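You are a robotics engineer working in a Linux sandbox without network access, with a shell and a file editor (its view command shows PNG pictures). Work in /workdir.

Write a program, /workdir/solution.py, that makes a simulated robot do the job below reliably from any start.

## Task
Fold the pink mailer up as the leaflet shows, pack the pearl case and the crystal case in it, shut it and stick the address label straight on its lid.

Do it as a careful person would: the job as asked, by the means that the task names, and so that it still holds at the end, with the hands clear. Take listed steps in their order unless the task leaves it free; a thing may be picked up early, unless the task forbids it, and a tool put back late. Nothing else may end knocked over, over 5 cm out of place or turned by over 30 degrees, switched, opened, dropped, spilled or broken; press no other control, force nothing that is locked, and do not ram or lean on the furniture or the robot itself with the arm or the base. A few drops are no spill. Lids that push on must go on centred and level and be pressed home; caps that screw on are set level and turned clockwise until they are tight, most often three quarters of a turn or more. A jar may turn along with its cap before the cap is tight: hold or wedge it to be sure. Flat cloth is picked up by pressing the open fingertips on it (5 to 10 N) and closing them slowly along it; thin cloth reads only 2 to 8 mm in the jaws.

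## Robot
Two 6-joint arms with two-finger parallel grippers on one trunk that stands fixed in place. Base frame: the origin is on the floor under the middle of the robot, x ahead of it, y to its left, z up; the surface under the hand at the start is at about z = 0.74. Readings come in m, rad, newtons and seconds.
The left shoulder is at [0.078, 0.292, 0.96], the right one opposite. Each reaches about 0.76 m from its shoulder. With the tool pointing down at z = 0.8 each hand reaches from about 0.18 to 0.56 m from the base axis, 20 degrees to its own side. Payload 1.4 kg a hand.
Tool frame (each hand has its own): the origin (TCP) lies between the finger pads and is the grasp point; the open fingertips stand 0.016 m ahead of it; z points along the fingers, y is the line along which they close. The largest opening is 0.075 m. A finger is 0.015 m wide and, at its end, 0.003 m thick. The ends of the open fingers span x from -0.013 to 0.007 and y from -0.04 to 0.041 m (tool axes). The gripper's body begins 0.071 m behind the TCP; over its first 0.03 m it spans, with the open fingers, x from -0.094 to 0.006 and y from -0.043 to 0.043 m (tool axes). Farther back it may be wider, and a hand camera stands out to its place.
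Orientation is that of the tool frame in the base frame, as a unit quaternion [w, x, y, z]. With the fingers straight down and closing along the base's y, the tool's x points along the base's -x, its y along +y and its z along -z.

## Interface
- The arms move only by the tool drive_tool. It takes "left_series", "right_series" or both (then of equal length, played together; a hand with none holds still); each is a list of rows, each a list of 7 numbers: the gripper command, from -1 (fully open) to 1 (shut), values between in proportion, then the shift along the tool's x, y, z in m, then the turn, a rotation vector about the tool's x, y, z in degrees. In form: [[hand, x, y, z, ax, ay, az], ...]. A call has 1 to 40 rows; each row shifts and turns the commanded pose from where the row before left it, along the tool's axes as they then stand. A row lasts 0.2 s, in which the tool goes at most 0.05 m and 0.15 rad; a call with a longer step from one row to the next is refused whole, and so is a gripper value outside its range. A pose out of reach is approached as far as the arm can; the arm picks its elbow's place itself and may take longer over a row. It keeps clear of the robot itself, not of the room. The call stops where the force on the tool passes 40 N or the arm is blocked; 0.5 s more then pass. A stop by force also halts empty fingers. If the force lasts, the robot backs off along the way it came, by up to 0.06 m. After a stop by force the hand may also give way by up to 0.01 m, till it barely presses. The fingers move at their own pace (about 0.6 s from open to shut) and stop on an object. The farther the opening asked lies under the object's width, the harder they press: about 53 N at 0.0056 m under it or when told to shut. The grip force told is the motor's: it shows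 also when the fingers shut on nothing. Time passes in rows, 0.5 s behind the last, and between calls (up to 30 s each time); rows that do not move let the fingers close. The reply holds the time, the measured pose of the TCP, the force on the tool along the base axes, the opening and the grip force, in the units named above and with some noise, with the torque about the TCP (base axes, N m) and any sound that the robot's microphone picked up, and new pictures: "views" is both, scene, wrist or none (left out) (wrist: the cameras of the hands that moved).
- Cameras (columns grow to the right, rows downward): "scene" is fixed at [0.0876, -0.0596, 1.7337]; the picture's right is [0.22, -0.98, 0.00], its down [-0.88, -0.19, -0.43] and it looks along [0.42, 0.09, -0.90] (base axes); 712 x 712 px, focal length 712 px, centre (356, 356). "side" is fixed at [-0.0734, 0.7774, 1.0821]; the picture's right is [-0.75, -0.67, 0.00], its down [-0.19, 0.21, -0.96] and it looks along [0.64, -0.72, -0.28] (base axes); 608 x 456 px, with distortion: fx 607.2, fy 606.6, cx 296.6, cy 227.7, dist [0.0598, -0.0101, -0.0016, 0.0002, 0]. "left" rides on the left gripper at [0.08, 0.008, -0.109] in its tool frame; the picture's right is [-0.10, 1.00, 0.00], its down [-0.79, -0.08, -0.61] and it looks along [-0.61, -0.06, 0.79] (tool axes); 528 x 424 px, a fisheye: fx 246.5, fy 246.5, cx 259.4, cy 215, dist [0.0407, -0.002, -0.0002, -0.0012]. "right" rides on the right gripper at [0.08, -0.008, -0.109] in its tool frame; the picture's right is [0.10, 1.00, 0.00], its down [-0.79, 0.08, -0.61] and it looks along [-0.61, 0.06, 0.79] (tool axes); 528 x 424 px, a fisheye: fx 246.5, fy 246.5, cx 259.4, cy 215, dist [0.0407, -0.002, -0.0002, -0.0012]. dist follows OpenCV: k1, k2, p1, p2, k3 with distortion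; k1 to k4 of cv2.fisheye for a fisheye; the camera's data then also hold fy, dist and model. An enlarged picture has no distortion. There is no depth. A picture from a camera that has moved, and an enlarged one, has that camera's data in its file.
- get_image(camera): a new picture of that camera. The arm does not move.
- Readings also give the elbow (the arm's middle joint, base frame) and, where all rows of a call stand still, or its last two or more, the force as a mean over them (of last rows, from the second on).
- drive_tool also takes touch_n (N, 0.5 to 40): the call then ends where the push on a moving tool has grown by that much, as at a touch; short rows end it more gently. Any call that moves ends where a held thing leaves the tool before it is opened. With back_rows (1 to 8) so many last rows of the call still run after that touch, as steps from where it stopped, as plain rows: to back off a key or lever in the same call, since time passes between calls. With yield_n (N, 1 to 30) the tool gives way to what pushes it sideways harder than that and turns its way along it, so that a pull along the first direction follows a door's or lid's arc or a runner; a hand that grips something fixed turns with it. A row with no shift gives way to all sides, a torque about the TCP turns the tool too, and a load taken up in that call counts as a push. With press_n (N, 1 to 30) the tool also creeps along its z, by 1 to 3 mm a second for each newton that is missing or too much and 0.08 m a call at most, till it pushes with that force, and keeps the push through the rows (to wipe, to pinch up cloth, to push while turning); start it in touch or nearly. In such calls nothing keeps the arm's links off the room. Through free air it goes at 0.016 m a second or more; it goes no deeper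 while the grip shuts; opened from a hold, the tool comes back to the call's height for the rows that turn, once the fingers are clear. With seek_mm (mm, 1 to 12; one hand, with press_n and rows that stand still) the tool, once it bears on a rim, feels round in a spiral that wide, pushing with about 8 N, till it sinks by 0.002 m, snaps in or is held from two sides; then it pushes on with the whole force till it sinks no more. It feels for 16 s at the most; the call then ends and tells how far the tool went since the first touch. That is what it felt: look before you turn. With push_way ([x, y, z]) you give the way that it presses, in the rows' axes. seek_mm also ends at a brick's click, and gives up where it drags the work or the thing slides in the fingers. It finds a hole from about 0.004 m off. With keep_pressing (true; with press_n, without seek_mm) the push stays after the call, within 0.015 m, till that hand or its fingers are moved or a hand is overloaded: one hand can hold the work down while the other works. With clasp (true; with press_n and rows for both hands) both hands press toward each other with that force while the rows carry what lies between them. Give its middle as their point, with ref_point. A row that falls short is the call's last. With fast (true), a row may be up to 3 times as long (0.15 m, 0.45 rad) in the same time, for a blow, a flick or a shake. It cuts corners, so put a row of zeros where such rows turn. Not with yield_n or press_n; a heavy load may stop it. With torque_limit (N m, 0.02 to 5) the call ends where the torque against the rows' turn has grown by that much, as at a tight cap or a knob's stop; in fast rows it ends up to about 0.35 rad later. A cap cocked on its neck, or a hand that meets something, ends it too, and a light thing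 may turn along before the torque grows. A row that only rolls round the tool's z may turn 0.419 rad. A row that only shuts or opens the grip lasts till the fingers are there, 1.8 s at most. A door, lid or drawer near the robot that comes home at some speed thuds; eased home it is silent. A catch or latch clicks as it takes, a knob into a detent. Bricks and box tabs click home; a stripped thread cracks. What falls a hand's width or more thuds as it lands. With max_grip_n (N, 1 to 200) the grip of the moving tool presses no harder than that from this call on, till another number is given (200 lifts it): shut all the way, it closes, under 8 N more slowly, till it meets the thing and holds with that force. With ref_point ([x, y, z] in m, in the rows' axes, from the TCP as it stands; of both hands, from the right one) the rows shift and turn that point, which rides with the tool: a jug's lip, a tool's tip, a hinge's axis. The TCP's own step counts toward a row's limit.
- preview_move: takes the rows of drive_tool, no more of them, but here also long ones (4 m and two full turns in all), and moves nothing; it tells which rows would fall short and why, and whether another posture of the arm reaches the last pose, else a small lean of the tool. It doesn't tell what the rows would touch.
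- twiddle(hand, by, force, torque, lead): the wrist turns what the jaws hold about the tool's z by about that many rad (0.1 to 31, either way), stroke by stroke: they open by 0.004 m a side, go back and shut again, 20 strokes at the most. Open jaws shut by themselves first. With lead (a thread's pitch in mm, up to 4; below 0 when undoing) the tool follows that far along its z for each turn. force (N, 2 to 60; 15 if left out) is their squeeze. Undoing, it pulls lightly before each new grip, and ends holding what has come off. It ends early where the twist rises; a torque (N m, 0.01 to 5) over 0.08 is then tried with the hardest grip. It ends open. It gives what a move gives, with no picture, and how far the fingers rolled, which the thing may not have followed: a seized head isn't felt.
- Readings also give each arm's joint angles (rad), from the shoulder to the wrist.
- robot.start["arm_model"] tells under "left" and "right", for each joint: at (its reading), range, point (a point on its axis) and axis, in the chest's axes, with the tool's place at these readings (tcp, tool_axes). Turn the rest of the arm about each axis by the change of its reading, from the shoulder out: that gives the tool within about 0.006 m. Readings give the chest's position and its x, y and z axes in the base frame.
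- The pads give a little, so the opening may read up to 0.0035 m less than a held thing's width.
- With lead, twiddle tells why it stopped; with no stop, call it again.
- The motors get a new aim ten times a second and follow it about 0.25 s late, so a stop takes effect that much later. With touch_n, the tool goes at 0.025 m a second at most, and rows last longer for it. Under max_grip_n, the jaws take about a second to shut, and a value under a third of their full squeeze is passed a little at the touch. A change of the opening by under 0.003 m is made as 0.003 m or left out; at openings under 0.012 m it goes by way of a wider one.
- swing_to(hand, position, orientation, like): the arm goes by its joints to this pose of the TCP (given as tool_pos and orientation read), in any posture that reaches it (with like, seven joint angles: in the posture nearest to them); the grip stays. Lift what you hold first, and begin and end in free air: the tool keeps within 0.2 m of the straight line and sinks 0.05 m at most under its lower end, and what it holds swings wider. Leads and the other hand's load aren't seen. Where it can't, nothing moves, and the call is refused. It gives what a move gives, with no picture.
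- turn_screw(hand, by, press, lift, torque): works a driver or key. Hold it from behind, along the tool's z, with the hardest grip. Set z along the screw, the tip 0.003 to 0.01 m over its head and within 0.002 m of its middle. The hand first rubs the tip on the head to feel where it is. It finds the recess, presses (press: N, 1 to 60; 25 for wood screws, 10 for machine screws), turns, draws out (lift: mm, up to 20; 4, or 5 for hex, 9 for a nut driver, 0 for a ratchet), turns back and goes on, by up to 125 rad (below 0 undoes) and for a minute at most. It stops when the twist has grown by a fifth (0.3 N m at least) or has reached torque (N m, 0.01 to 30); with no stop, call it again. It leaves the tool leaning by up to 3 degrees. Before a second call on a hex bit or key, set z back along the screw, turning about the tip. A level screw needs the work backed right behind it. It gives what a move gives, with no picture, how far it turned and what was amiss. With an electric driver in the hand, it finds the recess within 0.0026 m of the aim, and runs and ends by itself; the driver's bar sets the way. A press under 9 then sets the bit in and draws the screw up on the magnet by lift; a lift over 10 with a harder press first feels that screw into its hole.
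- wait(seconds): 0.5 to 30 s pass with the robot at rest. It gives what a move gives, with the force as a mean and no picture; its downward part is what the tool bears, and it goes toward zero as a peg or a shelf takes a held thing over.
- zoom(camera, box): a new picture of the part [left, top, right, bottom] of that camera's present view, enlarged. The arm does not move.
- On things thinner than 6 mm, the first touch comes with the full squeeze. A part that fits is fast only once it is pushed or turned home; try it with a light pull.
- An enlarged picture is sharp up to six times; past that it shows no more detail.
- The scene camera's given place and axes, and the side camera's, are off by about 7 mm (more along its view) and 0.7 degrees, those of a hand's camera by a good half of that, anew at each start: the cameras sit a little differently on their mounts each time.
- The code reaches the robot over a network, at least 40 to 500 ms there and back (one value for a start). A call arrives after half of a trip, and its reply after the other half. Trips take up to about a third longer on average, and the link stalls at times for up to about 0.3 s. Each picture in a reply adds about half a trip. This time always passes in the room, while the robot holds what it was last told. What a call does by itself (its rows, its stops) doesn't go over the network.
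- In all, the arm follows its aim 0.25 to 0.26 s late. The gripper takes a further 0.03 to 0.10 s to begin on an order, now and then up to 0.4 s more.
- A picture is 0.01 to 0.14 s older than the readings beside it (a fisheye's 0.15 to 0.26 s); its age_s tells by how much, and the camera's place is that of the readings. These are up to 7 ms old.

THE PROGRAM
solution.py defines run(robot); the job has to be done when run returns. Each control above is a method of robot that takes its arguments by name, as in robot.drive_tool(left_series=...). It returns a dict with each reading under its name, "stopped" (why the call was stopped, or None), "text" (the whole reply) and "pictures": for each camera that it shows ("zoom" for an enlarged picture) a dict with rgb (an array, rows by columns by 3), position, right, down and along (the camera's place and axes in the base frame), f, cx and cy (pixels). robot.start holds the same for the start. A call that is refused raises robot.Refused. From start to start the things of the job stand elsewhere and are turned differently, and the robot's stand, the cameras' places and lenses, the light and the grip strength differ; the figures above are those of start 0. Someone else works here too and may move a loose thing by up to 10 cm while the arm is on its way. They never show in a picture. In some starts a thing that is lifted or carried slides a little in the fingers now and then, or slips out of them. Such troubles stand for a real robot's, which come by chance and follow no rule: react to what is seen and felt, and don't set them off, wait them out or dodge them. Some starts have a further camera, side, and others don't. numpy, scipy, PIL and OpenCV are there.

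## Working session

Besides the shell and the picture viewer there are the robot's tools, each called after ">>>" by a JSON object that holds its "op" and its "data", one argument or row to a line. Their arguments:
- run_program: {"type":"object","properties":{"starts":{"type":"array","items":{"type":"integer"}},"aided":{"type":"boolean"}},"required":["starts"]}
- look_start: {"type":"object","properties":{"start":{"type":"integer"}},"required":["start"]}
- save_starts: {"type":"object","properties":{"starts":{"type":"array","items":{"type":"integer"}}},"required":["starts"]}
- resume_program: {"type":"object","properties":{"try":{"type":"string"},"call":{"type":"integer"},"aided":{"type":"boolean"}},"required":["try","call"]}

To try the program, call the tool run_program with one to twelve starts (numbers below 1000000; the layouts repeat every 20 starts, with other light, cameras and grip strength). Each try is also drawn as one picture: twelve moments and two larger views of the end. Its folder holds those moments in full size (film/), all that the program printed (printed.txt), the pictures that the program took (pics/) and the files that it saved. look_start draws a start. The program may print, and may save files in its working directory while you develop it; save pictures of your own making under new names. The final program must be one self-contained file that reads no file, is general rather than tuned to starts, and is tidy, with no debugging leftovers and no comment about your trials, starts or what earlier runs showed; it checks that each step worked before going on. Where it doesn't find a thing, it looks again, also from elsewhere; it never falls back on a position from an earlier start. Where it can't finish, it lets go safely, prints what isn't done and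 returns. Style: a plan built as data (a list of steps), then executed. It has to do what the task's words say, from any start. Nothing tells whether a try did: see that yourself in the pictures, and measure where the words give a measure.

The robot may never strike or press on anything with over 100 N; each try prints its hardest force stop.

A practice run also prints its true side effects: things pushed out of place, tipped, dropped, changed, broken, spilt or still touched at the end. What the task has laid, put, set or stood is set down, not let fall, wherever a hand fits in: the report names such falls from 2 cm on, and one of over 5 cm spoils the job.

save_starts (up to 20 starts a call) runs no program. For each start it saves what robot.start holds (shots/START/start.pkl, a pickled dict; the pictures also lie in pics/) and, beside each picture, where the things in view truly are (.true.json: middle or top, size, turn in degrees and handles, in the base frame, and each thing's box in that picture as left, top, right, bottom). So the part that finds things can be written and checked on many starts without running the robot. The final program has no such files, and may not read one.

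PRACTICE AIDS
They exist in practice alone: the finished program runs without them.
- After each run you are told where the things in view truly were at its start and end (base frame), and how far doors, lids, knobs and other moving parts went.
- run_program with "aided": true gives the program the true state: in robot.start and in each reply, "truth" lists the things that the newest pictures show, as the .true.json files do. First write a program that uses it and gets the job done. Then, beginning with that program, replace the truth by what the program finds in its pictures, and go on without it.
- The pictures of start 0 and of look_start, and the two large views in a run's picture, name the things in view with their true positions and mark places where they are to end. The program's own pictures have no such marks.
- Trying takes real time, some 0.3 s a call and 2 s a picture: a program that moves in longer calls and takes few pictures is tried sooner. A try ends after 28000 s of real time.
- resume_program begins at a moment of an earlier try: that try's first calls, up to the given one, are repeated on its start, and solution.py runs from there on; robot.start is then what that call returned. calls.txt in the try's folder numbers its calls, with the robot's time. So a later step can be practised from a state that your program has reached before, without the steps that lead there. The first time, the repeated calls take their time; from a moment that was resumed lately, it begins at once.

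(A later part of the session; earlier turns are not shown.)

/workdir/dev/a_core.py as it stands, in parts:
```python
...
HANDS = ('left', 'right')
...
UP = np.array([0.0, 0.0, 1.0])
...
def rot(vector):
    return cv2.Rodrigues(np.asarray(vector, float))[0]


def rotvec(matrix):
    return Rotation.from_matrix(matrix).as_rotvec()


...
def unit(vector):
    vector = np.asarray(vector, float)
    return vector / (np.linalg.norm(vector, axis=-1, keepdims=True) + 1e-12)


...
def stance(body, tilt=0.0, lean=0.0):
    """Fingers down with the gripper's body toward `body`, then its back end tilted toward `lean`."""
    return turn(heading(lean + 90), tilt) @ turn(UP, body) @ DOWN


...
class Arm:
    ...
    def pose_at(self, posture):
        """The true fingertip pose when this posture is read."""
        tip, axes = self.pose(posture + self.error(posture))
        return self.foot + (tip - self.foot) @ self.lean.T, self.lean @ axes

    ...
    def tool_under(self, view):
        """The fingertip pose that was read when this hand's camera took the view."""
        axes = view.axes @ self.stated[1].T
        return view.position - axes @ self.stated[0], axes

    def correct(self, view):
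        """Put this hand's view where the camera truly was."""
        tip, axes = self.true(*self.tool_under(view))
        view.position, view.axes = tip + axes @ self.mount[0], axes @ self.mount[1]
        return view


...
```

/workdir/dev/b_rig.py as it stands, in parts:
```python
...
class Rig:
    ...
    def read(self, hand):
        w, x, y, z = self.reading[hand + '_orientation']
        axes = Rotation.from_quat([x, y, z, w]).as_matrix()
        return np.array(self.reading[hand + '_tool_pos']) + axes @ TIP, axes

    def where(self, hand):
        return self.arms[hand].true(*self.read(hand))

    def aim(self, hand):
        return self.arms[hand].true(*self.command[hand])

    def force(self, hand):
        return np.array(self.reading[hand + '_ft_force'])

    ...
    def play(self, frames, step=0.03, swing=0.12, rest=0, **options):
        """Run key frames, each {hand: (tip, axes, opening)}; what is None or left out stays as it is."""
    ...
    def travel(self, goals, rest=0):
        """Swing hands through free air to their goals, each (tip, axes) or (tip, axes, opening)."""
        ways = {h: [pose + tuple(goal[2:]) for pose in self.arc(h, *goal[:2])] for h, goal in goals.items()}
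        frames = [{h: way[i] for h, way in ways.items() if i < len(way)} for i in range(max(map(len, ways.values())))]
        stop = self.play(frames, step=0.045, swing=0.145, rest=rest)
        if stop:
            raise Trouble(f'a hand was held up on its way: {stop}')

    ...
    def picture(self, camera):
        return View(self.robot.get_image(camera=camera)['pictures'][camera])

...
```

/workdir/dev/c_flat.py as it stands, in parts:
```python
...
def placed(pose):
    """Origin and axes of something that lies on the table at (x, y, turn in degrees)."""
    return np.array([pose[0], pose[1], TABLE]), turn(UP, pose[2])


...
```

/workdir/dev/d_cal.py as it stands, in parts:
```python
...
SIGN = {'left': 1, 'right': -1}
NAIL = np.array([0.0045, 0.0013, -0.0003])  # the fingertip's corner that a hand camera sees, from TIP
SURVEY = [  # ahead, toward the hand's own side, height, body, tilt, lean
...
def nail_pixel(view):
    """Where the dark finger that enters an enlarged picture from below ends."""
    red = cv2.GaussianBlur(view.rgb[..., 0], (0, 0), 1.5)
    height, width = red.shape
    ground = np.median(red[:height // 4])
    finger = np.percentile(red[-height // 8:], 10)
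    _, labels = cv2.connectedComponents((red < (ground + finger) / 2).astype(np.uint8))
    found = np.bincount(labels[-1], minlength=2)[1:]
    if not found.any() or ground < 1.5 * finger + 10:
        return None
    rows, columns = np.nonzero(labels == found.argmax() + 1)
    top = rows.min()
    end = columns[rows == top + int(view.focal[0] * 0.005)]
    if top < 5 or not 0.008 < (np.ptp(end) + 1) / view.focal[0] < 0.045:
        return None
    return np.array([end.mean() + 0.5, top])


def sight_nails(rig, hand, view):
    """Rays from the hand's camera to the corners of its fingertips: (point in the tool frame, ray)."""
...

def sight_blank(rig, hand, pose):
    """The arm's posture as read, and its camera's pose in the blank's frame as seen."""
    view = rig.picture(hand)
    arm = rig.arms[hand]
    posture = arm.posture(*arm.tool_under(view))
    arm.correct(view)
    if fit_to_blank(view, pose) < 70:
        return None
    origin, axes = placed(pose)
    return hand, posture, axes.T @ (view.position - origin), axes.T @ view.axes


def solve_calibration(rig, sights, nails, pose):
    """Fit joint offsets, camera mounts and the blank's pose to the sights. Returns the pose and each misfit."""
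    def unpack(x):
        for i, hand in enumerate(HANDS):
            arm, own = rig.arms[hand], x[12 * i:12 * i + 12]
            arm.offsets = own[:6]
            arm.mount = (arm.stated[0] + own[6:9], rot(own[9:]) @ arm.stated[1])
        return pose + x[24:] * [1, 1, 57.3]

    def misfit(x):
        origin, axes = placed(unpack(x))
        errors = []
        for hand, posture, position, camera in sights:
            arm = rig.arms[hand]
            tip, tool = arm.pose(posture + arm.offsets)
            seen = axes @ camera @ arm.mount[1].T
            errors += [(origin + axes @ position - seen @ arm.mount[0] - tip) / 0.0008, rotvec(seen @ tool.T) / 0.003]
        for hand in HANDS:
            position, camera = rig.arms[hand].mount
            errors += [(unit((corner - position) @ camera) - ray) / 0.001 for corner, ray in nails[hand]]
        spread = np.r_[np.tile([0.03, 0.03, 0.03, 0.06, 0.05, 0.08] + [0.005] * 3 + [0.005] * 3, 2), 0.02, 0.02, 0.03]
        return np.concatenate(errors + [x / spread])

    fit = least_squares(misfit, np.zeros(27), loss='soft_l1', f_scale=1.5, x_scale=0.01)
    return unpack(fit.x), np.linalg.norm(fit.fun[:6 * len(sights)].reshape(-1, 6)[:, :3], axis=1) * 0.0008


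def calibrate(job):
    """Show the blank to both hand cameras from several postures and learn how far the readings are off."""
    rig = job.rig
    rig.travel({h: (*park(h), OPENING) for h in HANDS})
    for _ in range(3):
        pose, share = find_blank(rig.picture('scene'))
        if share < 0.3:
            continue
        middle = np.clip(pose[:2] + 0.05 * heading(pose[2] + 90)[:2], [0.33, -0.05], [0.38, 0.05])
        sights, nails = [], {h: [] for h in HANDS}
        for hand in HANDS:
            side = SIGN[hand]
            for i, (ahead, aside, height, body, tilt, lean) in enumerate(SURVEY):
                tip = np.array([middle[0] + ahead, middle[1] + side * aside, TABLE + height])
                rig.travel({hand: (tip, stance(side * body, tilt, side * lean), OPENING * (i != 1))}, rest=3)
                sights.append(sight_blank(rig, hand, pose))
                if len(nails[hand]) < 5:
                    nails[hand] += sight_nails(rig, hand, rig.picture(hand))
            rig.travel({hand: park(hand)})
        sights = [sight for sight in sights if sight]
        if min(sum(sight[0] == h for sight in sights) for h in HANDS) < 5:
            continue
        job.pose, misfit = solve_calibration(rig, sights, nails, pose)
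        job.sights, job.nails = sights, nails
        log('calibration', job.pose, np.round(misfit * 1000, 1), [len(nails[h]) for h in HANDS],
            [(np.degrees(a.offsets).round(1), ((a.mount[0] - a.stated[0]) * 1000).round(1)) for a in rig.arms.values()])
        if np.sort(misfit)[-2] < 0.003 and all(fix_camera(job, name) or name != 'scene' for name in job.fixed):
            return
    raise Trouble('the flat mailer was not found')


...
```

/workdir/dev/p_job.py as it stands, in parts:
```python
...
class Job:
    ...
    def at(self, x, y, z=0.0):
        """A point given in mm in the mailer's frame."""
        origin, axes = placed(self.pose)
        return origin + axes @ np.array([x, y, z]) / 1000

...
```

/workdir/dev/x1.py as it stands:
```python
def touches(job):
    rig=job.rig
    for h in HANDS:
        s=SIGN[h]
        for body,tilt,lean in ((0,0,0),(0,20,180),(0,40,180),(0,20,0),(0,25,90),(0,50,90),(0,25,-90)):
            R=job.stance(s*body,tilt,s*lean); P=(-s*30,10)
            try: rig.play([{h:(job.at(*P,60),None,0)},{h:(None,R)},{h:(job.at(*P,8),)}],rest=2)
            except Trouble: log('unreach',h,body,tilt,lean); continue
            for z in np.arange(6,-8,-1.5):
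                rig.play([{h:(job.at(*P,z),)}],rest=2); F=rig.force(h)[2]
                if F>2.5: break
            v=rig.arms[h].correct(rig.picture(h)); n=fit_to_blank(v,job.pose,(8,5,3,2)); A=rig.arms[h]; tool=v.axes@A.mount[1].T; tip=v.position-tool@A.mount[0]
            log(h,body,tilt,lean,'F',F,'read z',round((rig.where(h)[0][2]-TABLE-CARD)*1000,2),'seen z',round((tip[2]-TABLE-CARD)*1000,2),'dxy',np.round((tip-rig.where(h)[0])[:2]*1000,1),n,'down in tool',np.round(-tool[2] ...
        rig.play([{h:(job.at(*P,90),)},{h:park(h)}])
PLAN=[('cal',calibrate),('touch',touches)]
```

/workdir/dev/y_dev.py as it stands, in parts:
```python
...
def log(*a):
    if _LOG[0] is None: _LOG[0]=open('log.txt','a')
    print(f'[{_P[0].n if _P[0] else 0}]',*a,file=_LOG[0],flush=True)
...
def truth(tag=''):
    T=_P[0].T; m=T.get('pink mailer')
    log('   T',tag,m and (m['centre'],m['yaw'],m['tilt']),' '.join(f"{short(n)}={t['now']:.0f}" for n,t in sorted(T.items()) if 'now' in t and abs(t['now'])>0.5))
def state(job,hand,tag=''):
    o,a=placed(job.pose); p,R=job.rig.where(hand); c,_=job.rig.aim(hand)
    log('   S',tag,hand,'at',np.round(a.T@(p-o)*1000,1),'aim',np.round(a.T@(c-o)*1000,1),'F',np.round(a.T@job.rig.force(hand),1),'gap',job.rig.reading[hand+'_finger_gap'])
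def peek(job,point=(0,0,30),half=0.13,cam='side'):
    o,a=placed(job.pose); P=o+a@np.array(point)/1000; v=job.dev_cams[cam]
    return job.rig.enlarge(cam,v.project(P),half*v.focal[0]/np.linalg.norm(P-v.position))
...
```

```bash
cd /workdir/dev && python3 - <<'E'
s=open('d_cal.py').read()
old=s[s.index("def solve_calibration"):s.index("def calibrate")]
new='''def solve_calibration(rig, sights, nails, pose):
    """Fit the arms' errors, the cameras' mounts and the blank's pose to the sights. Returns the pose and each misfit."""
    columns = {h: [np.array(c) for c in zip(*(sight[1:] for sight in sights if sight[0] == h))] for h in HANDS}
    spread = np.r_[np.tile([0.03, 0.015, 0.02, 0.05, 0.04, 0.07] + [0.004] * 3 + [0.005] * 3 + [0.004, 0.006], 2),
                   0.02, 0.02, 0.03]

    def unpack(x):
        for i, hand in enumerate(HANDS):
            arm, own = rig.arms[hand], x[14 * i:14 * i + 14]
            arm.offsets, arm.lean = own[:6], rot([own[12], own[13] + TRUNK_PITCH, 0])
            arm.mount = (arm.stated[0] + own[6:9], rot(own[9:12]) @ arm.stated[1])
        return pose + x[28:] * [1, 1, 57.3]

    def misfit(x):
        origin, axes = placed(unpack(x))
        errors, rays = [], []
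        for hand, (postures, positions, cameras) in columns.items():
            arm = rig.arms[hand]
            tips, tools = arm.pose_at(postures)
            seen = axes @ cameras @ arm.mount[1].T
            errors.append(np.c_[(origin + positions @ axes.T - seen @ arm.mount[0] - tips) / 0.0007,
                                rotvec(seen @ tools.transpose(0, 2, 1)) / 0.002])
            rays += [(unit((corner - arm.mount[0]) @ arm.mount[1]) - ray) / 0.0015 for corner, ray in nails[hand]]
        return np.concatenate([np.vstack(errors).ravel(), *rays, x / spread])

    fit = least_squares(misfit, np.zeros(31), loss='soft_l1', f_scale=1.5, x_scale=0.01)
    return unpack(fit.x), np.linalg.norm(fit.fun[:6 * len(sights)].reshape(-1, 6)[:, :3], axis=1) * 0.0007


'''
s=s.replace(old,new)
s=s.replace("NAIL = np.array([0.0045, 0.0013, -0.0003])  #","TRUNK_PITCH = -0.019\nNAIL = np.array([0.006, 0.0016, -0.0003])   #")
s=s.replace("    if not found.any() or ground < 1.5 * finger + 10:","    if not found.any() or np.percentile(red[:height // 3], 2) < 1.4 * finger + 15:")
s=s.replace("""    view = rig.picture(hand)
    arm = rig.arms[hand]
    posture = arm.posture(*arm.tool_under(view))
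    arm.correct(view)
""","""    arm = rig.arms[hand]
    posture = arm.posture(*arm.tool_under(view))
    arm.correct(view)
""").replace("def sight_blank(rig, hand, pose):","def sight_blank(rig, hand, view, pose):")
s=s.replace("""                sights.append(sight_blank(rig, hand, pose))
                if len(nails[hand]) < 5:
                    nails[hand] += sight_nails(rig, hand, rig.picture(hand))
""","""                view = rig.picture(hand)
                if len(nails[hand]) < 5:
                    nails[hand] += sight_nails(rig, hand, view)
                sights.append(sight_blank(rig, hand, view, pose))
""")
s=s.replace("        job.sights, job.nails = sights, nails\n","")
open('d_cal.py','w').write(s)
E
grep -n "turn(UP, pose" c_flat.py; ./bld x1.py
```

```text
46:    return np.array([pose[0], pose[1], TABLE]), turn(UP, pose[2])
built 32955
```

>>> {"op": "run_program", "data": {
  "starts": [15],
  "aided": true
}}

```text
start 15: the program ran to its end; ended at 147 s after 94 calls; force stops 0; side effects: parcel is still touched; picture: runs/012_start15/film.png
truly, at the start (base frame, m): pink mailer middle [0.354, 0.019, 0.741], turned -81.0 degrees; pearl case middle [0.572, 0.284, 0.748], turned 77.0 degrees; pink mailer inside top [0.358, 0.019, 0.742], turned -81.0 degrees; crystal case middle [0.456, 0.288, 0.748], turned 117.0 degrees; address label middle [0.562, -0.215, 0.815], turned -54.0 degrees; pink mailer right front ear middle [0.294, -0.104, 0.741], turned to -0.0 degrees (shut 90.0, open 0.0); pink mailer right outer wall middle [0.372, -0.1, 0.741], turned to -0.0 degrees (shut 90.0, open 0.0); pink mailer right wall top middle [0.377, -0.129, 0.741], turned to 0.0 degrees (shut 90.0, open 0.0); pink mailer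 right inner wall middle [0.382, -0.158, 0.741], turned to 0.0 degrees (shut 90.0, open 0.0); pink mailer front wall middle [0.276, 0.006, 0.741], turned to 0.0 degrees (shut 90.0, open 0.0); pink mailer right back ear middle [0.448, -0.08, 0.741], turned to 0.0 degrees (shut 90.0, open 0.0); pink mailer back wall middle [0.433, 0.031, 0.741], turned to -0.0 degrees (shut 90.0, open 0.0); pink mailer left inner wall middle [0.327, 0.196, 0.741], turned to 0.0 degrees (shut 90.0, open 0.0); pink mailer left wall top middle [0.331, 0.166, 0.741], turned to 0.0 degrees (shut 90.0, open 0.0); pink mailer left outer wall middle [0.336, 0.137, 0.741], turned to -0.0 degrees (shut 90.0, open 0.0); pink mailer right lid wing middle [0.527, -0.058, 0.741], turned to 0.0 degrees (shut 90.0, open 0.0)
truly, at the end (base frame, m): pink mailer middle [0.354, 0.019, 0.741], turned -81.0 degrees; pearl case middle [0.572, 0.284, 0.748], turned 77.0 degrees; pink mailer inside top [0.358, 0.019, 0.742], turned -81.0 degrees; crystal case middle [0.456, 0.288, 0.748], turned 117.0 degrees; address label middle [0.562, -0.215, 0.815], turned -54.0 degrees; pink mailer back wall middle [0.433, 0.031, 0.741], turned to 0.0 degrees (shut 90.0, open 0.0); pink mailer front wall middle [0.276, 0.006, 0.741], turned to 0.0 degrees (shut 90.0, open 0.0); pink mailer left outer wall middle [0.336, 0.137, 0.741], turned to 0.0 degrees (shut 90.0, open 0.0); pink mailer left back ear middle [0.414, 0.141, 0.741], turned to 0.0 degrees (shut 90.0, open 0.0); pink mailer left front ear middle [0.26, 0.117, 0.741], turned to 0.0 degrees (shut 90.0, open 0.0); pink mailer left wall top middle [0.331, 0.166, 0.741], turned to -0.0 degrees (shut 90.0, open 0.0); pink mailer right outer wall middle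 [0.372, -0.1, 0.741], turned to 0.0 degrees (shut 90.0, open 0.0); pink mailer lid middle [0.51, 0.043, 0.741], turned to -0.0 degrees (shut 90.0, open 0.0); pink mailer right back ear middle [0.448, -0.08, 0.741], turned to 0.0 degrees (shut 90.0, open 0.0); pink mailer left inner wall middle [0.327, 0.196, 0.741], turned to -0.0 degrees (shut 90.0, open 0.0); pink mailer right front ear middle [0.294, -0.104, 0.741], turned to 0.0 degrees (shut 90.0, open 0.0)
truly, parts that move: pink mailer right front ear turns from 90 (shut) to 0 (open) degrees: -0 at the start, -0 to -0 on the way, 0 at the end; pink mailer right outer wall turns from 90 (shut) to 0 (open) degrees: -0 at the start, -0 to -0 on the way, 0 at the end; pink mailer right wall top turns from 90 (shut) to 0 (open) degrees: 0 at the start, 0 to 0 on the way, 0 at the end; pink mailer right inner wall turns from 90 (shut) to 0 (open) degrees: 0 at the start, 0 to 0 on the way, 0 at the end; pink mailer front wall turns from 90 (shut) to 0 (open) degrees: 0 at the start, 0 to 0 on the way, 0 at the end; pink mailer right back ear turns from 90 (shut) to 0 (open) degrees: 0 at the start, 0 to 0 on the way, 0 at the end; pink mailer back wall turns from 90 (shut) to 0 (open) degrees: -0 at the start, -0 to -0 on the way, 0 at the end; pink mailer left inner wall turns from 90 (shut) to 0 (open) degrees: 0 at the start, 0 to 0 on the way, -0 at the end
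p',i,name); fn(job,*args); truth('end'); dump(job,i+1)
                            ~~^^^^^^^^^^^
  File "solution.py", line 668, in touches
    rig.play([{h:(job.at(*P,90),)},{h:park(h)}])
    ~~~~~~~~^^^^^^^^^^^^^^^^^^^^^^^^^^^^^^^^^^^^
  File "solution.py", line 279, in play
    raise Trouble(f'a pose lies out of the {h} arm\'s reach')
<run_path>.Trouble: a pose lies out of the left arm's reach
```

```bash
cd /workdir/dev && W=300 ./lg
```

```text
/workdir/runs/012_start15
[0] === step 0 cal
[46] calibration [  0.3537   0.0184 -81.16  ] [0.7 0.4 2.  2.1 0.6 1.5 1.  0.9 0.5 1.9 2.8 1.1 0.9 0.7] [5, 5] [(array([-0.7, -0.4, -0.5,  0.6,  1.5, -1.1]), array([ 1.1, -2.7,  1.8])), (array([ 0.1, -0.8, -0.8,  0.4,  1.3, -5.1]), array([1.5, 5.3, 1.4]))]
[48] camera scene 345 [ 0.0189  0.007  -0.0059]
[49] camera side 301 [ 0.0048  0.0035 -0.0046]
[49]    T end ([0.354, 0.019, 0.741], -81.0, 0) 
[49] === step 1 touch
[57] left 0 0 0 F 6.0 read z -0.78 seen z -0.34 dxy [-0.   0.9] 219 down in tool [ 0.003 -0.004  1.   ]
[63] left 0 20 180 F 4.3 read z 1.37 seen z 1.8 dxy [0.2 0.2] 190 down in tool [ 0.34  -0.004  0.941]
[68] left 0 40 180 F 5.3 read z 3.1 seen z 3.91 dxy [ 0.7 -0.1] 181 down in tool [ 0.648 -0.007  0.762]
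[74] left 0 20 0 F 3.5 read z 2.18 seen z 1.8 dxy [0.1 0.6] 266 down in tool [-0.342 -0.001  0.94 ]
[80] left 0 25 90 F 2.7 read z 0.58 seen z 0.28 dxy [0.3 0.6] 191 down in tool [0.002 0.419 0.908]
[87] left 0 50 90 F 3.2 read z 1.72 seen z 1.06 dxy [0.4 0.7] 130 down in tool [0.003 0.775 0.632]
[94] left 0 25 -90 F 4.5 read z 0.14 seen z 0.18 dxy [-0.2  0.1] 181 down in tool [ 0.004 -0.422  0.907]
[94] Traceback (most recent call last):
  File "solution.py", line 652, in run
    log('=== step',i,name); fn(job,*args); truth('end'); dump(job,i+1)
                            ~~^^^^^^^^^^^
  File "solution.py", line 668, in touches
    rig.play([{h:(job.at(*P,90),)},{h:park(h)}])
    ~~~~~~~~^^^^^^^^^^^^^^^^^^^^^^^^^^^^^^^^^^^^
  File "solution.py", line 279, in play
    raise Trouble(f'a pose lies out of the {h} arm\'s reach')
<run_path>.Trouble: a pose lies out of the left arm's reach
```

```bash
cd /workdir/dev && cat > x3.py <<'E'
def lower(job,P,R,gap):
    """tip-centre pose such that the lower finger's pad edge is at P"""
    y=R[:,1]*np.sign(R[2,1]); return P+y*gap/2,R,gap
def pin(job):
    rig=job.rig; R=job.stance(30,35,-70)
    rig.travel({'right':(job.at(55,20,50),R,0)})
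    rig.play([{'right':(job.at(55,20,8),)},{'right':(job.at(55,20,-1),),'step':0.004}],rest=2); state(job,'right')
def lift(job,tilt,push,gap=0.075):
    rig=job.rig; R=job.stance(-90,tilt,180); x=-55; h='left'
    z0=0.6*tilt/25
    rig.travel({h:lower(job,job.at(x,-112,40),R,gap)})
    rig.play([{h:lower(job,job.at(x,-110,5),R,gap)}],rest=2); state(job,h,'above')
    rig.play([{h:lower(job,job.at(x,-109,z0-0.7),R,gap),'step':0.003}],rest=2); state(job,h,'down')
    rig.play([{h:lower(job,job.at(x,-106.3+push,z0-0.3),R,gap),'step':0.003}],rest=2); state(job,h,'push'); truth()
    peek(job,(x,-100,10),0.05)
    for a in (3,8,16,30,45):
        r=54-push; rig.play([{h:lower(job,job.at(x,-52.4-r*np.cos(np.radians(a)),z0+r*np.sin(np.radians(a))),R,gap),'step':0.004}],rest=1); state(job,h,a); truth()
    peek(job,(x,-100,10),0.08)
    rig.play([{h:lower(job,job.at(x,-115,45),R,gap)}],rest=2); truth('released')
PLAN=[('cal',calibrate),('pin',pin),('l',lift,15,4),('l',lift,25,6),('l',lift,40,6)]
E
./bld -r 012 1 x3.py
```

```text
resume: try 012_start15 call 49
built 40080
```

>>> {"op": "resume_program", "data": {
  "try": "012_start15",
  "call": 49,
  "aided": true
}}

```text
start 15: the program ran to its end; ended at 133 s after 38 calls; force stops 0; side effects: parcel is still touched; picture: runs/013_start15/film.png
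truly, at the start (base frame, m): pink mailer middle [0.354, 0.019, 0.741], turned -81.0 degrees; pearl case middle [0.572, 0.284, 0.748], turned 77.0 degrees; pink mailer inside top [0.358, 0.019, 0.742], turned -81.0 degrees; crystal case middle [0.456, 0.288, 0.748], turned 117.0 degrees; address label middle [0.562, -0.215, 0.815], turned -54.0 degrees; pink mailer right front ear middle [0.294, -0.104, 0.741], turned to -0.0 degrees (shut 90.0, open 0.0); pink mailer right outer wall middle [0.372, -0.1, 0.741], turned to -0.0 degrees (shut 90.0, open 0.0); pink mailer right wall top middle [0.377, -0.129, 0.741], turned to 0.0 degrees (shut 90.0, open 0.0); pink mailer right inner wall middle [0.382, -0.158, 0.741], turned to 0.0 degrees (shut 90.0, open 0.0); pink mailer front wall middle [0.276, 0.006, 0.741], turned to 0.0 degrees (shut 90.0, open 0.0); pink mailer right back ear middle [0.448, -0.08, 0.741], turned to 0.0 degrees (shut 90.0, open 0.0); pink mailer back wall middle [0.433, 0.031, 0.741], turned to -0.0 degrees (shut 90.0, open 0.0); pink mailer left inner wall middle [0.327, 0.196, 0.741], turned to 0.0 degrees (shut 90.0, open 0.0); pink mailer left wall top middle [0.331, 0.166, 0.741], turned to 0.0 degrees (shut 90.0, open 0.0); pink mailer left outer wall middle [0.336, 0.137, 0.741], turned to -0.0 degrees (shut 90.0, open 0.0); pink mailer right lid wing middle [0.527, -0.058, 0.741], turned to 0.0 degrees (shut 90.0, open 0.0)
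truly, at the end (base frame, m): pink mailer middle [0.354, 0.019, 0.741], turned -81.0 degrees; pearl case middle [0.572, 0.284, 0.748], turned 77.0 degrees; pink mailer inside top [0.358, 0.019, 0.742], turned -81.0 degrees; crystal case middle [0.456, 0.288, 0.748], turned 117.0 degrees; address label middle [0.562, -0.215, 0.815], turned -54.0 degrees; pink mailer right outer wall middle [0.372, -0.1, 0.741], turned to 0.0 degrees (shut 90.0, open 0.0); pink mailer right back ear middle [0.448, -0.08, 0.741], turned to 0.0 degrees (shut 90.0, open 0.0); pink mailer back wall middle [0.433, 0.031, 0.741], turned to 0.0 degrees (shut 90.0, open 0.0); pink mailer right wall top middle [0.377, -0.129, 0.741], turned to -0.0 degrees (shut 90.0, open 0.0); pink mailer front wall middle [0.276, 0.007, 0.741], turned to 0.0 degrees (shut 90.0, open 0.0); pink mailer left front ear middle [0.26, 0.117, 0.741], turned to -0.0 degrees (shut 90.0, open 0.0); pink mailer right front ear middle [0.294, -0.104, 0.741], turned to 0.0 degrees (shut 90.0, open 0.0); pink mailer right inner wall middle [0.381, -0.158, 0.741], turned to -0.0 degrees (shut 90.0, open 0.0); pink mailer right lid wing middle [0.527, -0.058, 0.741], turned to 0.0 degrees (shut 90.0, open 0.0); pink mailer left outer wall middle [0.336, 0.137, 0.741], turned to 0.0 degrees (shut 90.0, open 0.0); pink mailer lid middle [0.51, 0.043, 0.741], turned to -0.0 degrees (shut 90.0, open 0.0)
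truly, parts that move: pink mailer right front ear turns from 90 (shut) to 0 (open) degrees: -0 at the start, -0 to -0 on the way, 0 at the end; pink mailer right outer wall turns from 90 (shut) to 0 (open) degrees: -0 at the start, -0 to -0 on the way, 0 at the end; pink mailer right wall top turns from 90 (shut) to 0 (open) degrees: 0 at the start, 0 to 0 on the way, -0 at the end; pink mailer right inner wall turns from 90 (shut) to 0 (open) degrees: 0 at the start, 0 to 0 on the way, -0 at the end; pink mailer front wall turns from 90 (shut) to 0 (open) degrees: 0 at the start, 0 to 0 on the way, 0 at the end; pink mailer right back ear turns from 90 (shut) to 0 (open) degrees: 0 at the start, 0 to 0 on the way, 0 at the end; pink mailer back wall turns from 90 (shut) to 0 (open) degrees: -0 at the start, -0 to -0 on the way, 0 at the end; pink mailer left inner wall turns from 90 (shut) to 0 (open) degrees: 0 at the start, 0 to 0 on the way, 0 at the end
```

```bash
cd /workdir/dev && ./lg; ./mont - 3 500 zoom
```

```text
/workdir/runs/013_start15
[49] === step 1 pin
[51]    S  right at [53.9 19.6  2.4] aim [55. 20. -1.] F [ 1.4 -1.   3.8] gap 0.0
[51]    T end ([0.354, 0.019, 0.741], -81.0, 0) 
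[51] === step 2 l
[53]    S above left at [-55.1 -76.1  14.8] aim [-55.  -73.8  14.7] F [-0.1  0.2  0.9] gap 0.0749
[54]    S down left at [-55.5 -74.6   9.8] aim [-55.  -72.8   9.4] F [ 0.4 -0.6  3.9] gap 0.0749
[55]    S push left at [-55.3 -69.7   9.5] aim [-55.  -66.1   9.8] F [-0.5 -1.   0.6] gap 0.0749
[55]    T  ([0.354, 0.019, 0.741], -81.0, 0) 
[57]    S 3 left at [-54.9 -69.5  10. ] aim [-55.  -66.1  12.7] F [ 0.4 -0.7  0.2] gap 0.0749
[57]    T  ([0.354, 0.019, 0.741], -81.0, 0) 
[58]    S 8 left at [-53.4 -68.6  14.9] aim [-55.  -65.7  17. ] F [-0.8 -0.2 -0.7] gap 0.0749
[58]    T  ([0.354, 0.019, 0.741], -81.0, 0) 
[59]    S 16 left at [-53.3 -66.8  22.2] aim [-55.  -64.2  23.8] F [ 0.2  0.4 -0.2] gap 0.0749
[59]    T  ([0.354, 0.019, 0.741], -81.0, 0) 
[60]    S 30 left at [-54.  -62.5  32.5] aim [-55.  -59.5  35.1] F [ 0.4 -0.1 -0.9] gap 0.0749
[60]    T  ([0.354, 0.019, 0.741], -81.0, 0) 
[61]    S 45 left at [-54.  -54.4  43.3] aim [-55.  -51.5  45.4] F [-0.4  0.3  0.1] gap 0.0749
[61]    T  ([0.354, 0.019, 0.741], -81.0, 0) 
[63]    T released ([0.354, 0.019, 0.741], -81.0, 0) 
[63]    T end ([0.354, 0.019, 0.741], -81.0, 0) 
[63] === step 3 l
[65]    S above left at [-55.1 -78.   20.4] aim [-55.  -76.   20.8] F [ 0.4 -0.2  0.3] gap 0.0749
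[66]    S down left at [-55.2 -76.9  15.9] aim [-55.  -75.   15.7] F [-0.4 -1.7  4.8] gap 0.0749
[67]    S push left at [-55.  -75.4  14.9] aim [-55.  -66.3  16.1] F [-0.9 -5.6  7.5] gap 0.0749
[67]    T  ([0.354, 0.019, 0.741], -81.0, 0) 
[69]    S 3 left at [-55.4 -70.9  17.1] aim [-55.  -66.3  19. ] F [ 0.2 -0.2 -0.4] gap 0.0749
[69]    T  ([0.354, 0.019, 0.741], -81.0, 0) 
[70]    S 8 left at [-54.  -70.5  20.6] aim [-55.  -65.9  23.1] F [ 0.9 -0.1 -0.4] gap 0.0749
[70]    T  ([0.354, 0.019, 0.741], -81.0, 0) 
[71]    S 16 left at [-52.9 -68.6  28.1] aim [-55.  -64.6  29.7] F [ 0.5  0.2 -0.2] gap 0.0749
[71]    T  ([0.354, 0.019, 0.741], -81.0, 0) 
[72]    S 30 left at [-53.6 -62.9  38.9] aim [-55.  -60.   40.4] F [-0.3  0.4 -0.7] gap 0.0749
[72]    T  ([0.354, 0.019, 0.741], -81.0, 0) 
[73]    S 45 left at [-54.4 -54.6  48.8] aim [-55.  -52.4  50.4] F [ 1.  -0.6 -1. ] gap 0.0749
[73]    T  ([0.354, 0.019, 0.741], -81.0, 0) 
[75]    T released ([0.354, 0.019, 0.741], -81.0, 0) 
[75]    T end ([0.354, 0.019, 0.741], -81.0, 0) 
[75] === step 4 l
[77]    S above left at [-53.8 -83.5  29.7] aim [-55.  -81.3  29.1] F [ 0.2 -0.1  1. ] gap 0.0749
[78]    S down left at [-54.2 -83.3  28.8] aim [-55.  -80.3  24.4] F [0.9 0.7 0.7] gap 0.0749
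[79]    S push left at [-54.7 -74.3  29.4] aim [-55.  -71.6  24.8] F [-0.8 -0.7  0.6] gap 0.0749
[79]    T  ([0.354, 0.019, 0.741], -81.0, 0) 
[81]    S 3 left at [-54.7 -74.2  31.1] aim [-55.  -71.6  27.6] F [ 1.3 -0.  -1. ] gap 0.0749
[81]    T  ([0.354, 0.019, 0.741], -81.0, 0) 
[82]    S 8 left at [-54.2 -73.8  34.9] aim [-55.  -71.2  31.7] F [0.6 0.1 0.3] gap 0.0749
[82]    T  ([0.354, 0.019, 0.741], -81.0, 0) 
[83]    S 16 left at [-53.9 -72.5  41.2] aim [-55.  -69.8  38.3] F [ 0.3 -0.5 -0.2] gap 0.0749
[83]    T  ([0.354, 0.019, 0.741], -81.0, 0) 
[84]    S 30 left at [-54.2 -67.9  52. ] aim [-55.  -65.2  49.1] F [-0.6 -0.2 -0.5] gap 0.0749
[84]    T  ([0.354, 0.019, 0.741], -81.0, 0) 
[85]    S 45 left at [-53.6 -59.9  61.9] aim [-55.  -57.6  59. ] F [ 0.6  0.4 -1.2] gap 0.0749
[85]    T  ([0.354, 0.019, 0.741], -81.0, 0) 
[87]   !! ["left hand out of reach, approached as far as the arm can: row 2 (row 2: the arm would meet the robot's body; short by 0.004 m and 0.0 rad)"] None
[87]    T released ([0.354, 0.019, 0.741], -81.0, 0) 
[87]    T end ([0.354, 0.019, 0.741], -81.0, 0) 
/workdir/runs/013_start15 6
```

```bash
cd /workdir/dev && cat > x3.py <<'E'
def lower(job,P,R,gap):
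    """tip-centre pose such that the lower finger's pad edge is at P"""
    y=R[:,1]*np.sign(R[:,1]@placed(job.pose)[1][:,1]); return P+y*gap/2,R,gap
def st(job,h,R,gap,tag):
    o,a=placed(job.pose); p,Q=job.rig.where(h); c,_=job.rig.aim(h); s=np.sign(R[:,1]@a[:,1])
    T=_P[0].T
    log('   S',tag,'at',np.round(a.T@(p-s*Q[:,1]*gap/2-o)*1000,1),'aim',np.round(a.T@(c-s*R[:,1]*gap/2-o)*1000,1),'F',np.round(a.T@job.rig.force(h),1),T['front wall']['now'],T['pink mailer']['centre'])
def pin(job):
    rig=job.rig; R=job.stance(30,35,-70)
    rig.travel({'right':(job.at(55,20,50),R,0)})
    rig.play([{'right':(job.at(55,20,8),)},{'right':(job.at(55,20,-3),),'step':0.004}],rest=2); state(job,'right')
def lift(job,tilt,push,gap=0.075):
    rig=job.rig; R=job.stance(-90,tilt,180); x=-55; h='left'
    z0=0.6*max(tilt,0)/25
    rig.play([{h:(rig.aim(h)[0]+0.03*UP,)}])
    rig.travel({h:lower(job,job.at(x,-112,40),R,gap)})
    rig.play([{h:lower(job,job.at(x,-109,5),R,gap)}],rest=2); st(job,h,R,gap,'above')
    rig.play([{h:lower(job,job.at(x,-108,z0-1),R,gap),'step':0.003}],rest=2); st(job,h,R,gap,'down')
    for p in (push/2,push):
        rig.play([{h:lower(job,job.at(x,-106.3+p,z0-0.5),R,gap),'step':0.003}],rest=2); st(job,h,R,gap,'push')
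    peek(job,(x,-100,10),0.03)
    for a in (3,6,10,16,30,45):
        r=54-push; rig.play([{h:lower(job,job.at(x,-52.4-r*np.cos(np.radians(a)),z0+54*np.sin(np.radians(a))),R,gap),'step':0.004}],rest=1); st(job,h,R,gap,a)
    peek(job,(x,-100,10),0.08)
    rig.play([{h:lower(job,job.at(x,-115,45),R,gap)}],rest=2); truth('released')
PLAN=[('cal',calibrate),('pin',pin),('l',lift,0,12),('l',lift,10,12),('l',lift,20,14)]
E
./bld -r 012 1 x3.py
```

```text
resume: try 012_start15 call 49
built 40518
```

>>> {"op": "resume_program", "data": {
  "try": "012_start15",
  "call": 49,
  "aided": true
}}

```text
start 15: the program ran to its end; ended at 145 s after 47 calls; force stops 0; side effects: parcel is still touched; picture: runs/014_start15/film.png
truly, at the start (base frame, m): pink mailer middle [0.354, 0.019, 0.741], turned -81.0 degrees; pearl case middle [0.572, 0.284, 0.748], turned 77.0 degrees; pink mailer inside top [0.358, 0.019, 0.742], turned -81.0 degrees; crystal case middle [0.456, 0.288, 0.748], turned 117.0 degrees; address label middle [0.562, -0.215, 0.815], turned -54.0 degrees; pink mailer right front ear middle [0.294, -0.104, 0.741], turned to -0.0 degrees (shut 90.0, open 0.0); pink mailer right outer wall middle [0.372, -0.1, 0.741], turned to -0.0 degrees (shut 90.0, open 0.0); pink mailer right wall top middle [0.377, -0.129, 0.741], turned to 0.0 degrees (shut 90.0, open 0.0); pink mailer right inner wall middle [0.382, -0.158, 0.741], turned to 0.0 degrees (shut 90.0, open 0.0); pink mailer front wall middle [0.276, 0.006, 0.741], turned to 0.0 degrees (shut 90.0, open 0.0); pink mailer right back ear middle [0.448, -0.08, 0.741], turned to 0.0 degrees (shut 90.0, open 0.0); pink mailer back wall middle [0.433, 0.031, 0.741],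 turned to -0.0 degrees (shut 90.0, open 0.0); pink mailer left inner wall middle [0.327, 0.196, 0.741], turned to 0.0 degrees (shut 90.0, open 0.0); pink mailer left wall top middle [0.331, 0.166, 0.741], turned to 0.0 degrees (shut 90.0, open 0.0); pink mailer left outer wall middle [0.336, 0.137, 0.741], turned to -0.0 degrees (shut 90.0, open 0.0); pink mailer right lid wing middle [0.527, -0.058, 0.741], turned to 0.0 degrees (shut 90.0, open 0.0)
truly, at the end (base frame, m): pink mailer middle [0.359, 0.021, 0.741], turned -85.0 degrees; pearl case middle [0.572, 0.284, 0.748], turned 77.0 degrees; pink mailer inside top [0.363, 0.022, 0.742], turned -85.0 degrees; crystal case middle [0.456, 0.288, 0.748], turned 117.0 degrees; address label middle [0.562, -0.215, 0.815], turned -54.0 degrees; pink mailer right outer wall middle [0.37, -0.098, 0.741], turned to 0.0 degrees (shut 90.0, open 0.0); pink mailer right back ear middle [0.447, -0.083, 0.741], turned to 0.0 degrees (shut 90.0, open 0.0); pink mailer front wall middle [0.28, 0.014, 0.741], turned to 0.1 degrees (shut 90.0, open 0.0); pink mailer back wall middle [0.438, 0.029, 0.741], turned to 0.0 degrees (shut 90.0, open 0.0); pink mailer right wall top middle [0.373, -0.128, 0.741], turned to -0.0 degrees (shut 90.0, open 0.0); pink mailer left front ear middle [0.271, 0.126, 0.741], turned to 0.0 degrees (shut 90.0, open 0.0); pink mailer right front ear middle [0.292, -0.097, 0.741], turned to 0.0 degrees (shut 90.0, open 0.0); pink mailer right inner wall middle [0.375, -0.157, 0.741], turned to -0.0 degrees (shut 90.0, open 0.0); pink mailer left outer wall middle [0.348, 0.141, 0.741], turned to 0.0 degrees (shut 90.0, open 0.0); pink mailer right lid wing middle [0.526, -0.066, 0.741], turned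 to 0.0 degrees (shut 90.0, open 0.0); pink mailer lid middle [0.516, 0.036, 0.741], turned to -0.0 degrees (shut 90.0, open 0.0)
truly, parts that move: pink mailer right front ear turns from 90 (shut) to 0 (open) degrees: -0 at the start, -0 to -0 on the way, 0 at the end; pink mailer right outer wall turns from 90 (shut) to 0 (open) degrees: -0 at the start, -0 to -0 on the way, 0 at the end; pink mailer right wall top turns from 90 (shut) to 0 (open) degrees: 0 at the start, 0 to 0 on the way, -0 at the end; pink mailer right inner wall turns from 90 (shut) to 0 (open) degrees: 0 at the start, 0 to 0 on the way, -0 at the end; pink mailer front wall turns from 90 (shut) to 0 (open) degrees: 0 at the start, 0 to 0.1 on the way, 0.1 at the end; pink mailer right back ear turns from 90 (shut) to 0 (open) degrees: 0 at the start, 0 to 0 on the way, 0 at the end; pink mailer back wall turns from 90 (shut) to 0 (open) degrees: -0 at the start, -0 to -0 on the way, 0 at the end; pink mailer left inner wall turns from 90 (shut) to 0 (open) degrees: 0 at the start, 0 to 0 on the way, -0 at the end
```

```bash
cd /workdir/dev && ./lg; ./mont - 3 500 zoom
```

```text
/workdir/runs/014_start15
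[49] === step 1 pin
[51]    S  right at [53.3 19.1  2.1] aim [55. 20. -3.] F [ 1.8 -0.8  5.4] gap 0.0
[51]    T end ([0.354, 0.019, 0.741], -81.0, 0) 
[51] === step 2 l
[54]    S above at [ -55.  -109.9    4.8] aim [ -55. -109.    5.] F [-0.7  0.2  0.4] 0.0 [0.354, 0.019, 0.741]
[55]    S down at [ -55.1 -109.3    0.7] aim [ -55. -108.   -1.] F [-0.5 -1.5  6.7] 0.0 [0.354, 0.019, 0.741]
[56]    S push at [ -54.9 -107.9    3.3] aim [ -55.  -100.3   -0.5] F [ 0.1 -4.3  5.4] 0.0 [0.354, 0.019, 0.741]
[57]    S push at [ -55.4 -104.7    3.5] aim [-55.  -94.3  -0.5] F [ 0.9 -5.5 10. ] 0.0 [0.354, 0.019, 0.741]
[59]    S 3 at [-54.  -96.3   2.9] aim [-55.  -94.3   2.8] F [0.4 0.2 0.1] 0.0 [0.355, 0.019, 0.741]
[60]    S 6 at [-53.8 -95.8   4.2] aim [-55.  -94.2   5.6] F [0.5 0.7 0.6] 0.0 [0.355, 0.019, 0.741]
[61]    S 10 at [-53.3 -95.    7.9] aim [-55.  -93.8   9.4] F [ 1.4  1.2 -0.8] 0.0 [0.355, 0.019, 0.741]
[62]    S 16 at [-54.3 -94.8  13.4] aim [-55.  -92.8  14.9] F [-0.4 -0.4 -1.8] 0.0 [0.355, 0.019, 0.741]
[63]    S 30 at [-54.8 -90.5  25.6] aim [-55.  -88.8  27. ] F [ 0.4 -0.1 -0.1] 0.0 [0.355, 0.019, 0.741]
[64]    S 45 at [-53.6 -83.9  37.1] aim [-55.  -82.1  38.2] F [ 0.1  0.1 -0.3] 0.0 [0.354, 0.019, 0.741]
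[66]    T released ([0.354, 0.019, 0.741], -81.0, 0) 
[66]    T end ([0.354, 0.019, 0.741], -81.0, 0) 
[66] === step 3 l
[69]    S above at [ -53.9 -110.3    5.5] aim [ -55. -109.    5.] F [ 0.2 -0.4  0.4] 0.0 [0.354, 0.019, 0.741]
[70]    S down at [ -53.9 -110.     0.3] aim [ -55.  -108.    -0.8] F [ 0.1 -0.9  0.9] 0.0 [0.354, 0.019, 0.741]
[71]    S push at [ -54.3 -103.9    0.7] aim [ -55.  -100.3   -0.3] F [-1.4  0.   0.6] 0.0 [0.354, 0.019, 0.741]
[72]    S push at [-56.  -99.8   0.4] aim [-55.  -94.3  -0.3] F [ 0.  -2.3  0.6] 0.0 [0.357, 0.02, 0.741]
[74]    S 3 at [-56.2 -99.2   2.3] aim [-55.  -94.3   3.1] F [-0.7 -1.1  0.3] 0.0 [0.357, 0.02, 0.741]
[75]    S 6 at [-54.8 -96.5   4.8] aim [-55.  -94.2   5.9] F [-0.7  0.3 -0.1] 0.0 [0.357, 0.02, 0.741]
[76]    S 10 at [-53.6 -96.    8.9] aim [-55.  -93.8   9.6] F [ 0.3 -0.1 -0.5] 0.0 [0.357, 0.02, 0.741]
[77]    S 16 at [-53.7 -94.9  14.8] aim [-55.  -92.8  15.1] F [-0.6 -0.6 -0.7] 0.0 [0.357, 0.02, 0.741]
[78]    S 30 at [-54.7 -91.   25.8] aim [-55.  -88.8  27.2] F [-0.2 -0.7 -0.3] 0.0 [0.357, 0.02, 0.741]
[79]    S 45 at [-54.8 -83.9  37.5] aim [-55.  -82.1  38.4] F [0.2 0.2 0. ] 0.0 [0.357, 0.021, 0.741]
[81]    T released ([0.357, 0.021, 0.741], -83.0, 0) 
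[81]    T end ([0.357, 0.021, 0.741], -83.0, 0) 
[81] === step 4 l
[84]    S above at [ -53.3 -109.5    4.8] aim [ -55. -109.    5.] F [ 0.1 -0.9  0.2] 0.0 [0.357, 0.021, 0.741]
[85]    S down at [ -54.  -108.4    0.1] aim [ -55.  -108.    -0.5] F [ 0.2 -1.7  2.9] 0.0 [0.357, 0.021, 0.741]
[86]    S push at [ -54.4 -106.9    0. ] aim [-55.  -99.3  -0. ] F [ 0.2 -4.3  6.7] 0.0 [0.357, 0.021, 0.741]
[87]    S push at [-55.1 -96.5   0.1] aim [-55.  -92.3  -0. ] F [-0.4 -2.7  2.3] 0.0 [0.359, 0.021, 0.741]
[89]    S 3 at [-55.1 -96.6   1.4] aim [-55.  -92.3   3.3] F [-1.  -0.8 -1.2] 0.1 [0.359, 0.021, 0.741]
[90]    S 6 at [-53.5 -95.    4.8] aim [-55.  -92.2   6.1] F [-0.2  0.6 -0.9] 0.1 [0.359, 0.021, 0.741]
[91]    S 10 at [-53.4 -93.4   8.2] aim [-55.  -91.8   9.9] F [-0.4 -1.5 -1. ] 0.1 [0.359, 0.021, 0.741]
[92]    S 16 at [-54.2 -92.3  14.1] aim [-55.  -90.9  15.4] F [-0.2  0.6 -0.3] 0.1 [0.359, 0.021, 0.741]
[93]    S 30 at [-54.7 -88.1  26.6] aim [-55.  -87.   27.5] F [-0.5  0.3 -0.9] 0.1 [0.359, 0.021, 0.741]
[94]    S 45 at [-53.8 -82.3  37.2] aim [-55.  -80.7  38.7] F [ 0.3 -0.1 -0.9] 0.1 [0.359, 0.021, 0.741]
[96]    T released ([0.359, 0.021, 0.741], -85.0, 0) 
[96]    T end ([0.359, 0.021, 0.741], -85.0, 0) 
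/workdir/runs/014_start15 6
```

```bash
cd /workdir/dev && python3 - <<'E'
s=open('x3.py').read()
a=s.index('def pin'); b=s.index('def lift')
s=s[:a]+'''def pin(job):
    rig=job.rig; R=job.stance(90,35,-90)
    rig.travel({'right':(job.at(20,20,50),R,0.06)})
    rig.play([{'right':(job.at(20,20,8),)},{'right':(job.at(20,20,-14),),'step':0.004}],rest=2); state(job,'right')
'''+s[b:]
s=s.replace("x=-55","x=-40").replace("('l',lift,0,12),('l',lift,10,12),('l',lift,20,14)","('l',lift,10,16),('l',lift,20,20),('l',lift,30,20)")
open('x3.py','w').write(s)
E
./bld -r 012 1 x3.py
```

```text
resume: try 012_start15 call 49
built 40523
```

>>> {"op": "resume_program", "data": {
  "try": "012_start15",
  "call": 49,
  "aided": true
}}

```text
start 15: the program ran to its end; ended at 86 s after 4 calls; force stops 0; side effects: parcel is still touched; parcel back is still touched; picture: runs/015_start15/film.png
truly, at the start (base frame, m): pink mailer middle [0.354, 0.019, 0.741], turned -81.0 degrees; pearl case middle [0.572, 0.284, 0.748], turned 77.0 degrees; pink mailer inside top [0.358, 0.019, 0.742], turned -81.0 degrees; crystal case middle [0.456, 0.288, 0.748], turned 117.0 degrees; address label middle [0.562, -0.215, 0.815], turned -54.0 degrees; pink mailer right front ear middle [0.294, -0.104, 0.741], turned to -0.0 degrees (shut 90.0, open 0.0); pink mailer right outer wall middle [0.372, -0.1, 0.741], turned to -0.0 degrees (shut 90.0, open 0.0); pink mailer right wall top middle [0.377, -0.129, 0.741], turned to 0.0 degrees (shut 90.0, open 0.0); pink mailer right inner wall middle [0.382, -0.158, 0.741], turned to 0.0 degrees (shut 90.0, open 0.0); pink mailer front wall middle [0.276, 0.006, 0.741], turned to 0.0 degrees (shut 90.0, open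 0.0); pink mailer right back ear middle [0.448, -0.08, 0.741], turned to 0.0 degrees (shut 90.0, open 0.0); pink mailer back wall middle [0.433, 0.031, 0.741], turned to -0.0 degrees (shut 90.0, open 0.0); pink mailer left inner wall middle [0.327, 0.196, 0.741], turned to 0.0 degrees (shut 90.0, open 0.0); pink mailer left wall top middle [0.331, 0.166, 0.741], turned to 0.0 degrees (shut 90.0, open 0.0); pink mailer left outer wall middle [0.336, 0.137, 0.741], turned to -0.0 degrees (shut 90.0, open 0.0); pink mailer right lid wing middle [0.527, -0.058, 0.741], turned to 0.0 degrees (shut 90.0, open 0.0)
truly, at the end (base frame, m): pink mailer middle [0.355, 0.02, 0.741], turned -81.0 degrees; pearl case middle [0.572, 0.284, 0.748], turned 77.0 degrees; pink mailer inside top [0.359, 0.021, 0.742], turned -81.0 degrees; crystal case middle [0.456, 0.288, 0.748], turned 117.0 degrees; address label middle [0.562, -0.215, 0.815], turned -54.0 degrees; pink mailer back wall middle [0.434, 0.032, 0.741], turned to 0.0 degrees (shut 90.0, open 0.0); pink mailer right outer wall middle [0.373, -0.098, 0.741], turned to 0.1 degrees (shut 90.0, open 0.0); pink mailer right back ear middle [0.449, -0.079, 0.741], turned to 0.1 degrees (shut 90.0, open 0.0); pink mailer left outer wall middle [0.337, 0.138, 0.741], turned to 0.0 degrees (shut 90.0, open 0.0); pink mailer front wall middle [0.277, 0.008, 0.741], turned to 0.1 degrees (shut 90.0, open 0.0); pink mailer left front ear middle [0.261, 0.119, 0.741], turned to 0.0 degrees (shut 90.0, open 0.0); pink mailer left wall top middle [0.332, 0.168, 0.741], turned to -0.0 degrees (shut 90.0, open 0.0); pink mailer right wall top middle [0.378, -0.128, 0.741], turned to -0.0 degrees (shut 90.0, open 0.0); pink mailer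 right front ear middle [0.295, -0.102, 0.741], turned to 0.0 degrees (shut 90.0, open 0.0); pink mailer left inner wall middle [0.328, 0.197, 0.741], turned to -0.0 degrees (shut 90.0, open 0.0); pink mailer left back ear middle [0.415, 0.143, 0.741], turned to 0.0 degrees (shut 90.0, open 0.0)
truly, parts that move: pink mailer right front ear turns from 90 (shut) to 0 (open) degrees: -0 at the start, -0 to -0 on the way, 0 at the end; pink mailer right outer wall turns from 90 (shut) to 0 (open) degrees: -0 at the start, -0 to 0.1 on the way, 0.1 at the end; pink mailer right wall top turns from 90 (shut) to 0 (open) degrees: 0 at the start, 0 to 0 on the way, -0 at the end; pink mailer right inner wall turns from 90 (shut) to 0 (open) degrees: 0 at the start, 0 to 0 on the way, -0 at the end; pink mailer front wall turns from 90 (shut) to 0 (open) degrees: 0 at the start, 0 to 0.1 on the way, 0.1 at the end; pink mailer right back ear turns from 90 (shut) to 0 (open) degrees: 0 at the start, 0 to 0.1 on the way, 0.1 at the end; pink mailer back wall turns from 90 (shut) to 0 (open) degrees: -0 at the start, -0 to -0 on the way, 0 at the end; pink mailer left inner wall turns from 90 (shut) to 0 (open) degrees: 0 at the start, 0 to 0 on the way, -0 at the end
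 fn(job,*args); truth('end'); dump(job,i+1)
                            ~~^^^^^^^^^^^
  File "solution.py", line 670, in lift
    rig.travel({h:lower(job,job.at(x,-112,40),R,gap)})
    ~~~~~~~~~~^^^^^^^^^^^^^^^^^^^^^^^^^^^^^^^^^^^^^^^^
  File "solution.py", line 306, in travel
    raise Trouble(f'a hand was held up on its way: {stop}')
<run_path>.Trouble: a hand was held up on its way: fell short
```

```bash
cd /workdir/dev && ./lg; ./mont - 3 500 zoom
```

```text
/workdir/runs/015_start15
[49] === step 1 pin
[51]    S  right at [17.6 18.7 -0.8] aim [ 20.  20. -14.] F [10.7 -7.6 29.4] gap 0.0595
[51]    T end ([0.355, 0.02, 0.741], -81.0, 0) 
[51] === step 2 l
[53]   !! ['left hand out of reach, approached as far as the arm can: row 14 (row 14: the arm would meet the other arm; short by 0.023 m and 0.07 rad)'] None
[53] Traceback (most recent call last):
  File "solution.py", line 652, in run
    log('=== step',i,name); fn(job,*args); truth('end'); dump(job,i+1)
                            ~~^^^^^^^^^^^
  File "solution.py", line 670, in lift
    rig.travel({h:lower(job,job.at(x,-112,40),R,gap)})
    ~~~~~~~~~~^^^^^^^^^^^^^^^^^^^^^^^^^^^^^^^^^^^^^^^^
  File "solution.py", line 306, in travel
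    raise Trouble(f'a hand was held up on its way: {stop}')
<run_path>.Trouble: a hand was held up on its way: fell short
Traceback (most recent call last):
  File "/workdir/dev/./mont", line 19, in <module>
    cv2.imwrite('/workdir/view/m.png',np.vstack(rows)); print(run,len(ims))
                                      ~~~~~~~~~^^^^^^
ValueError: need at least one array to concatenate
```

```bash
cd /workdir/dev && sed -i 's/job.at(20,20,/job.at(60,45,/g; s/job.stance(90,35,-90)/job.stance(90,42,-90)/; s/x=-40/x=-60/' x3.py && ./bld -r 012 1 x3.py
```

```text
resume: try 012_start15 call 49
built 40523
```

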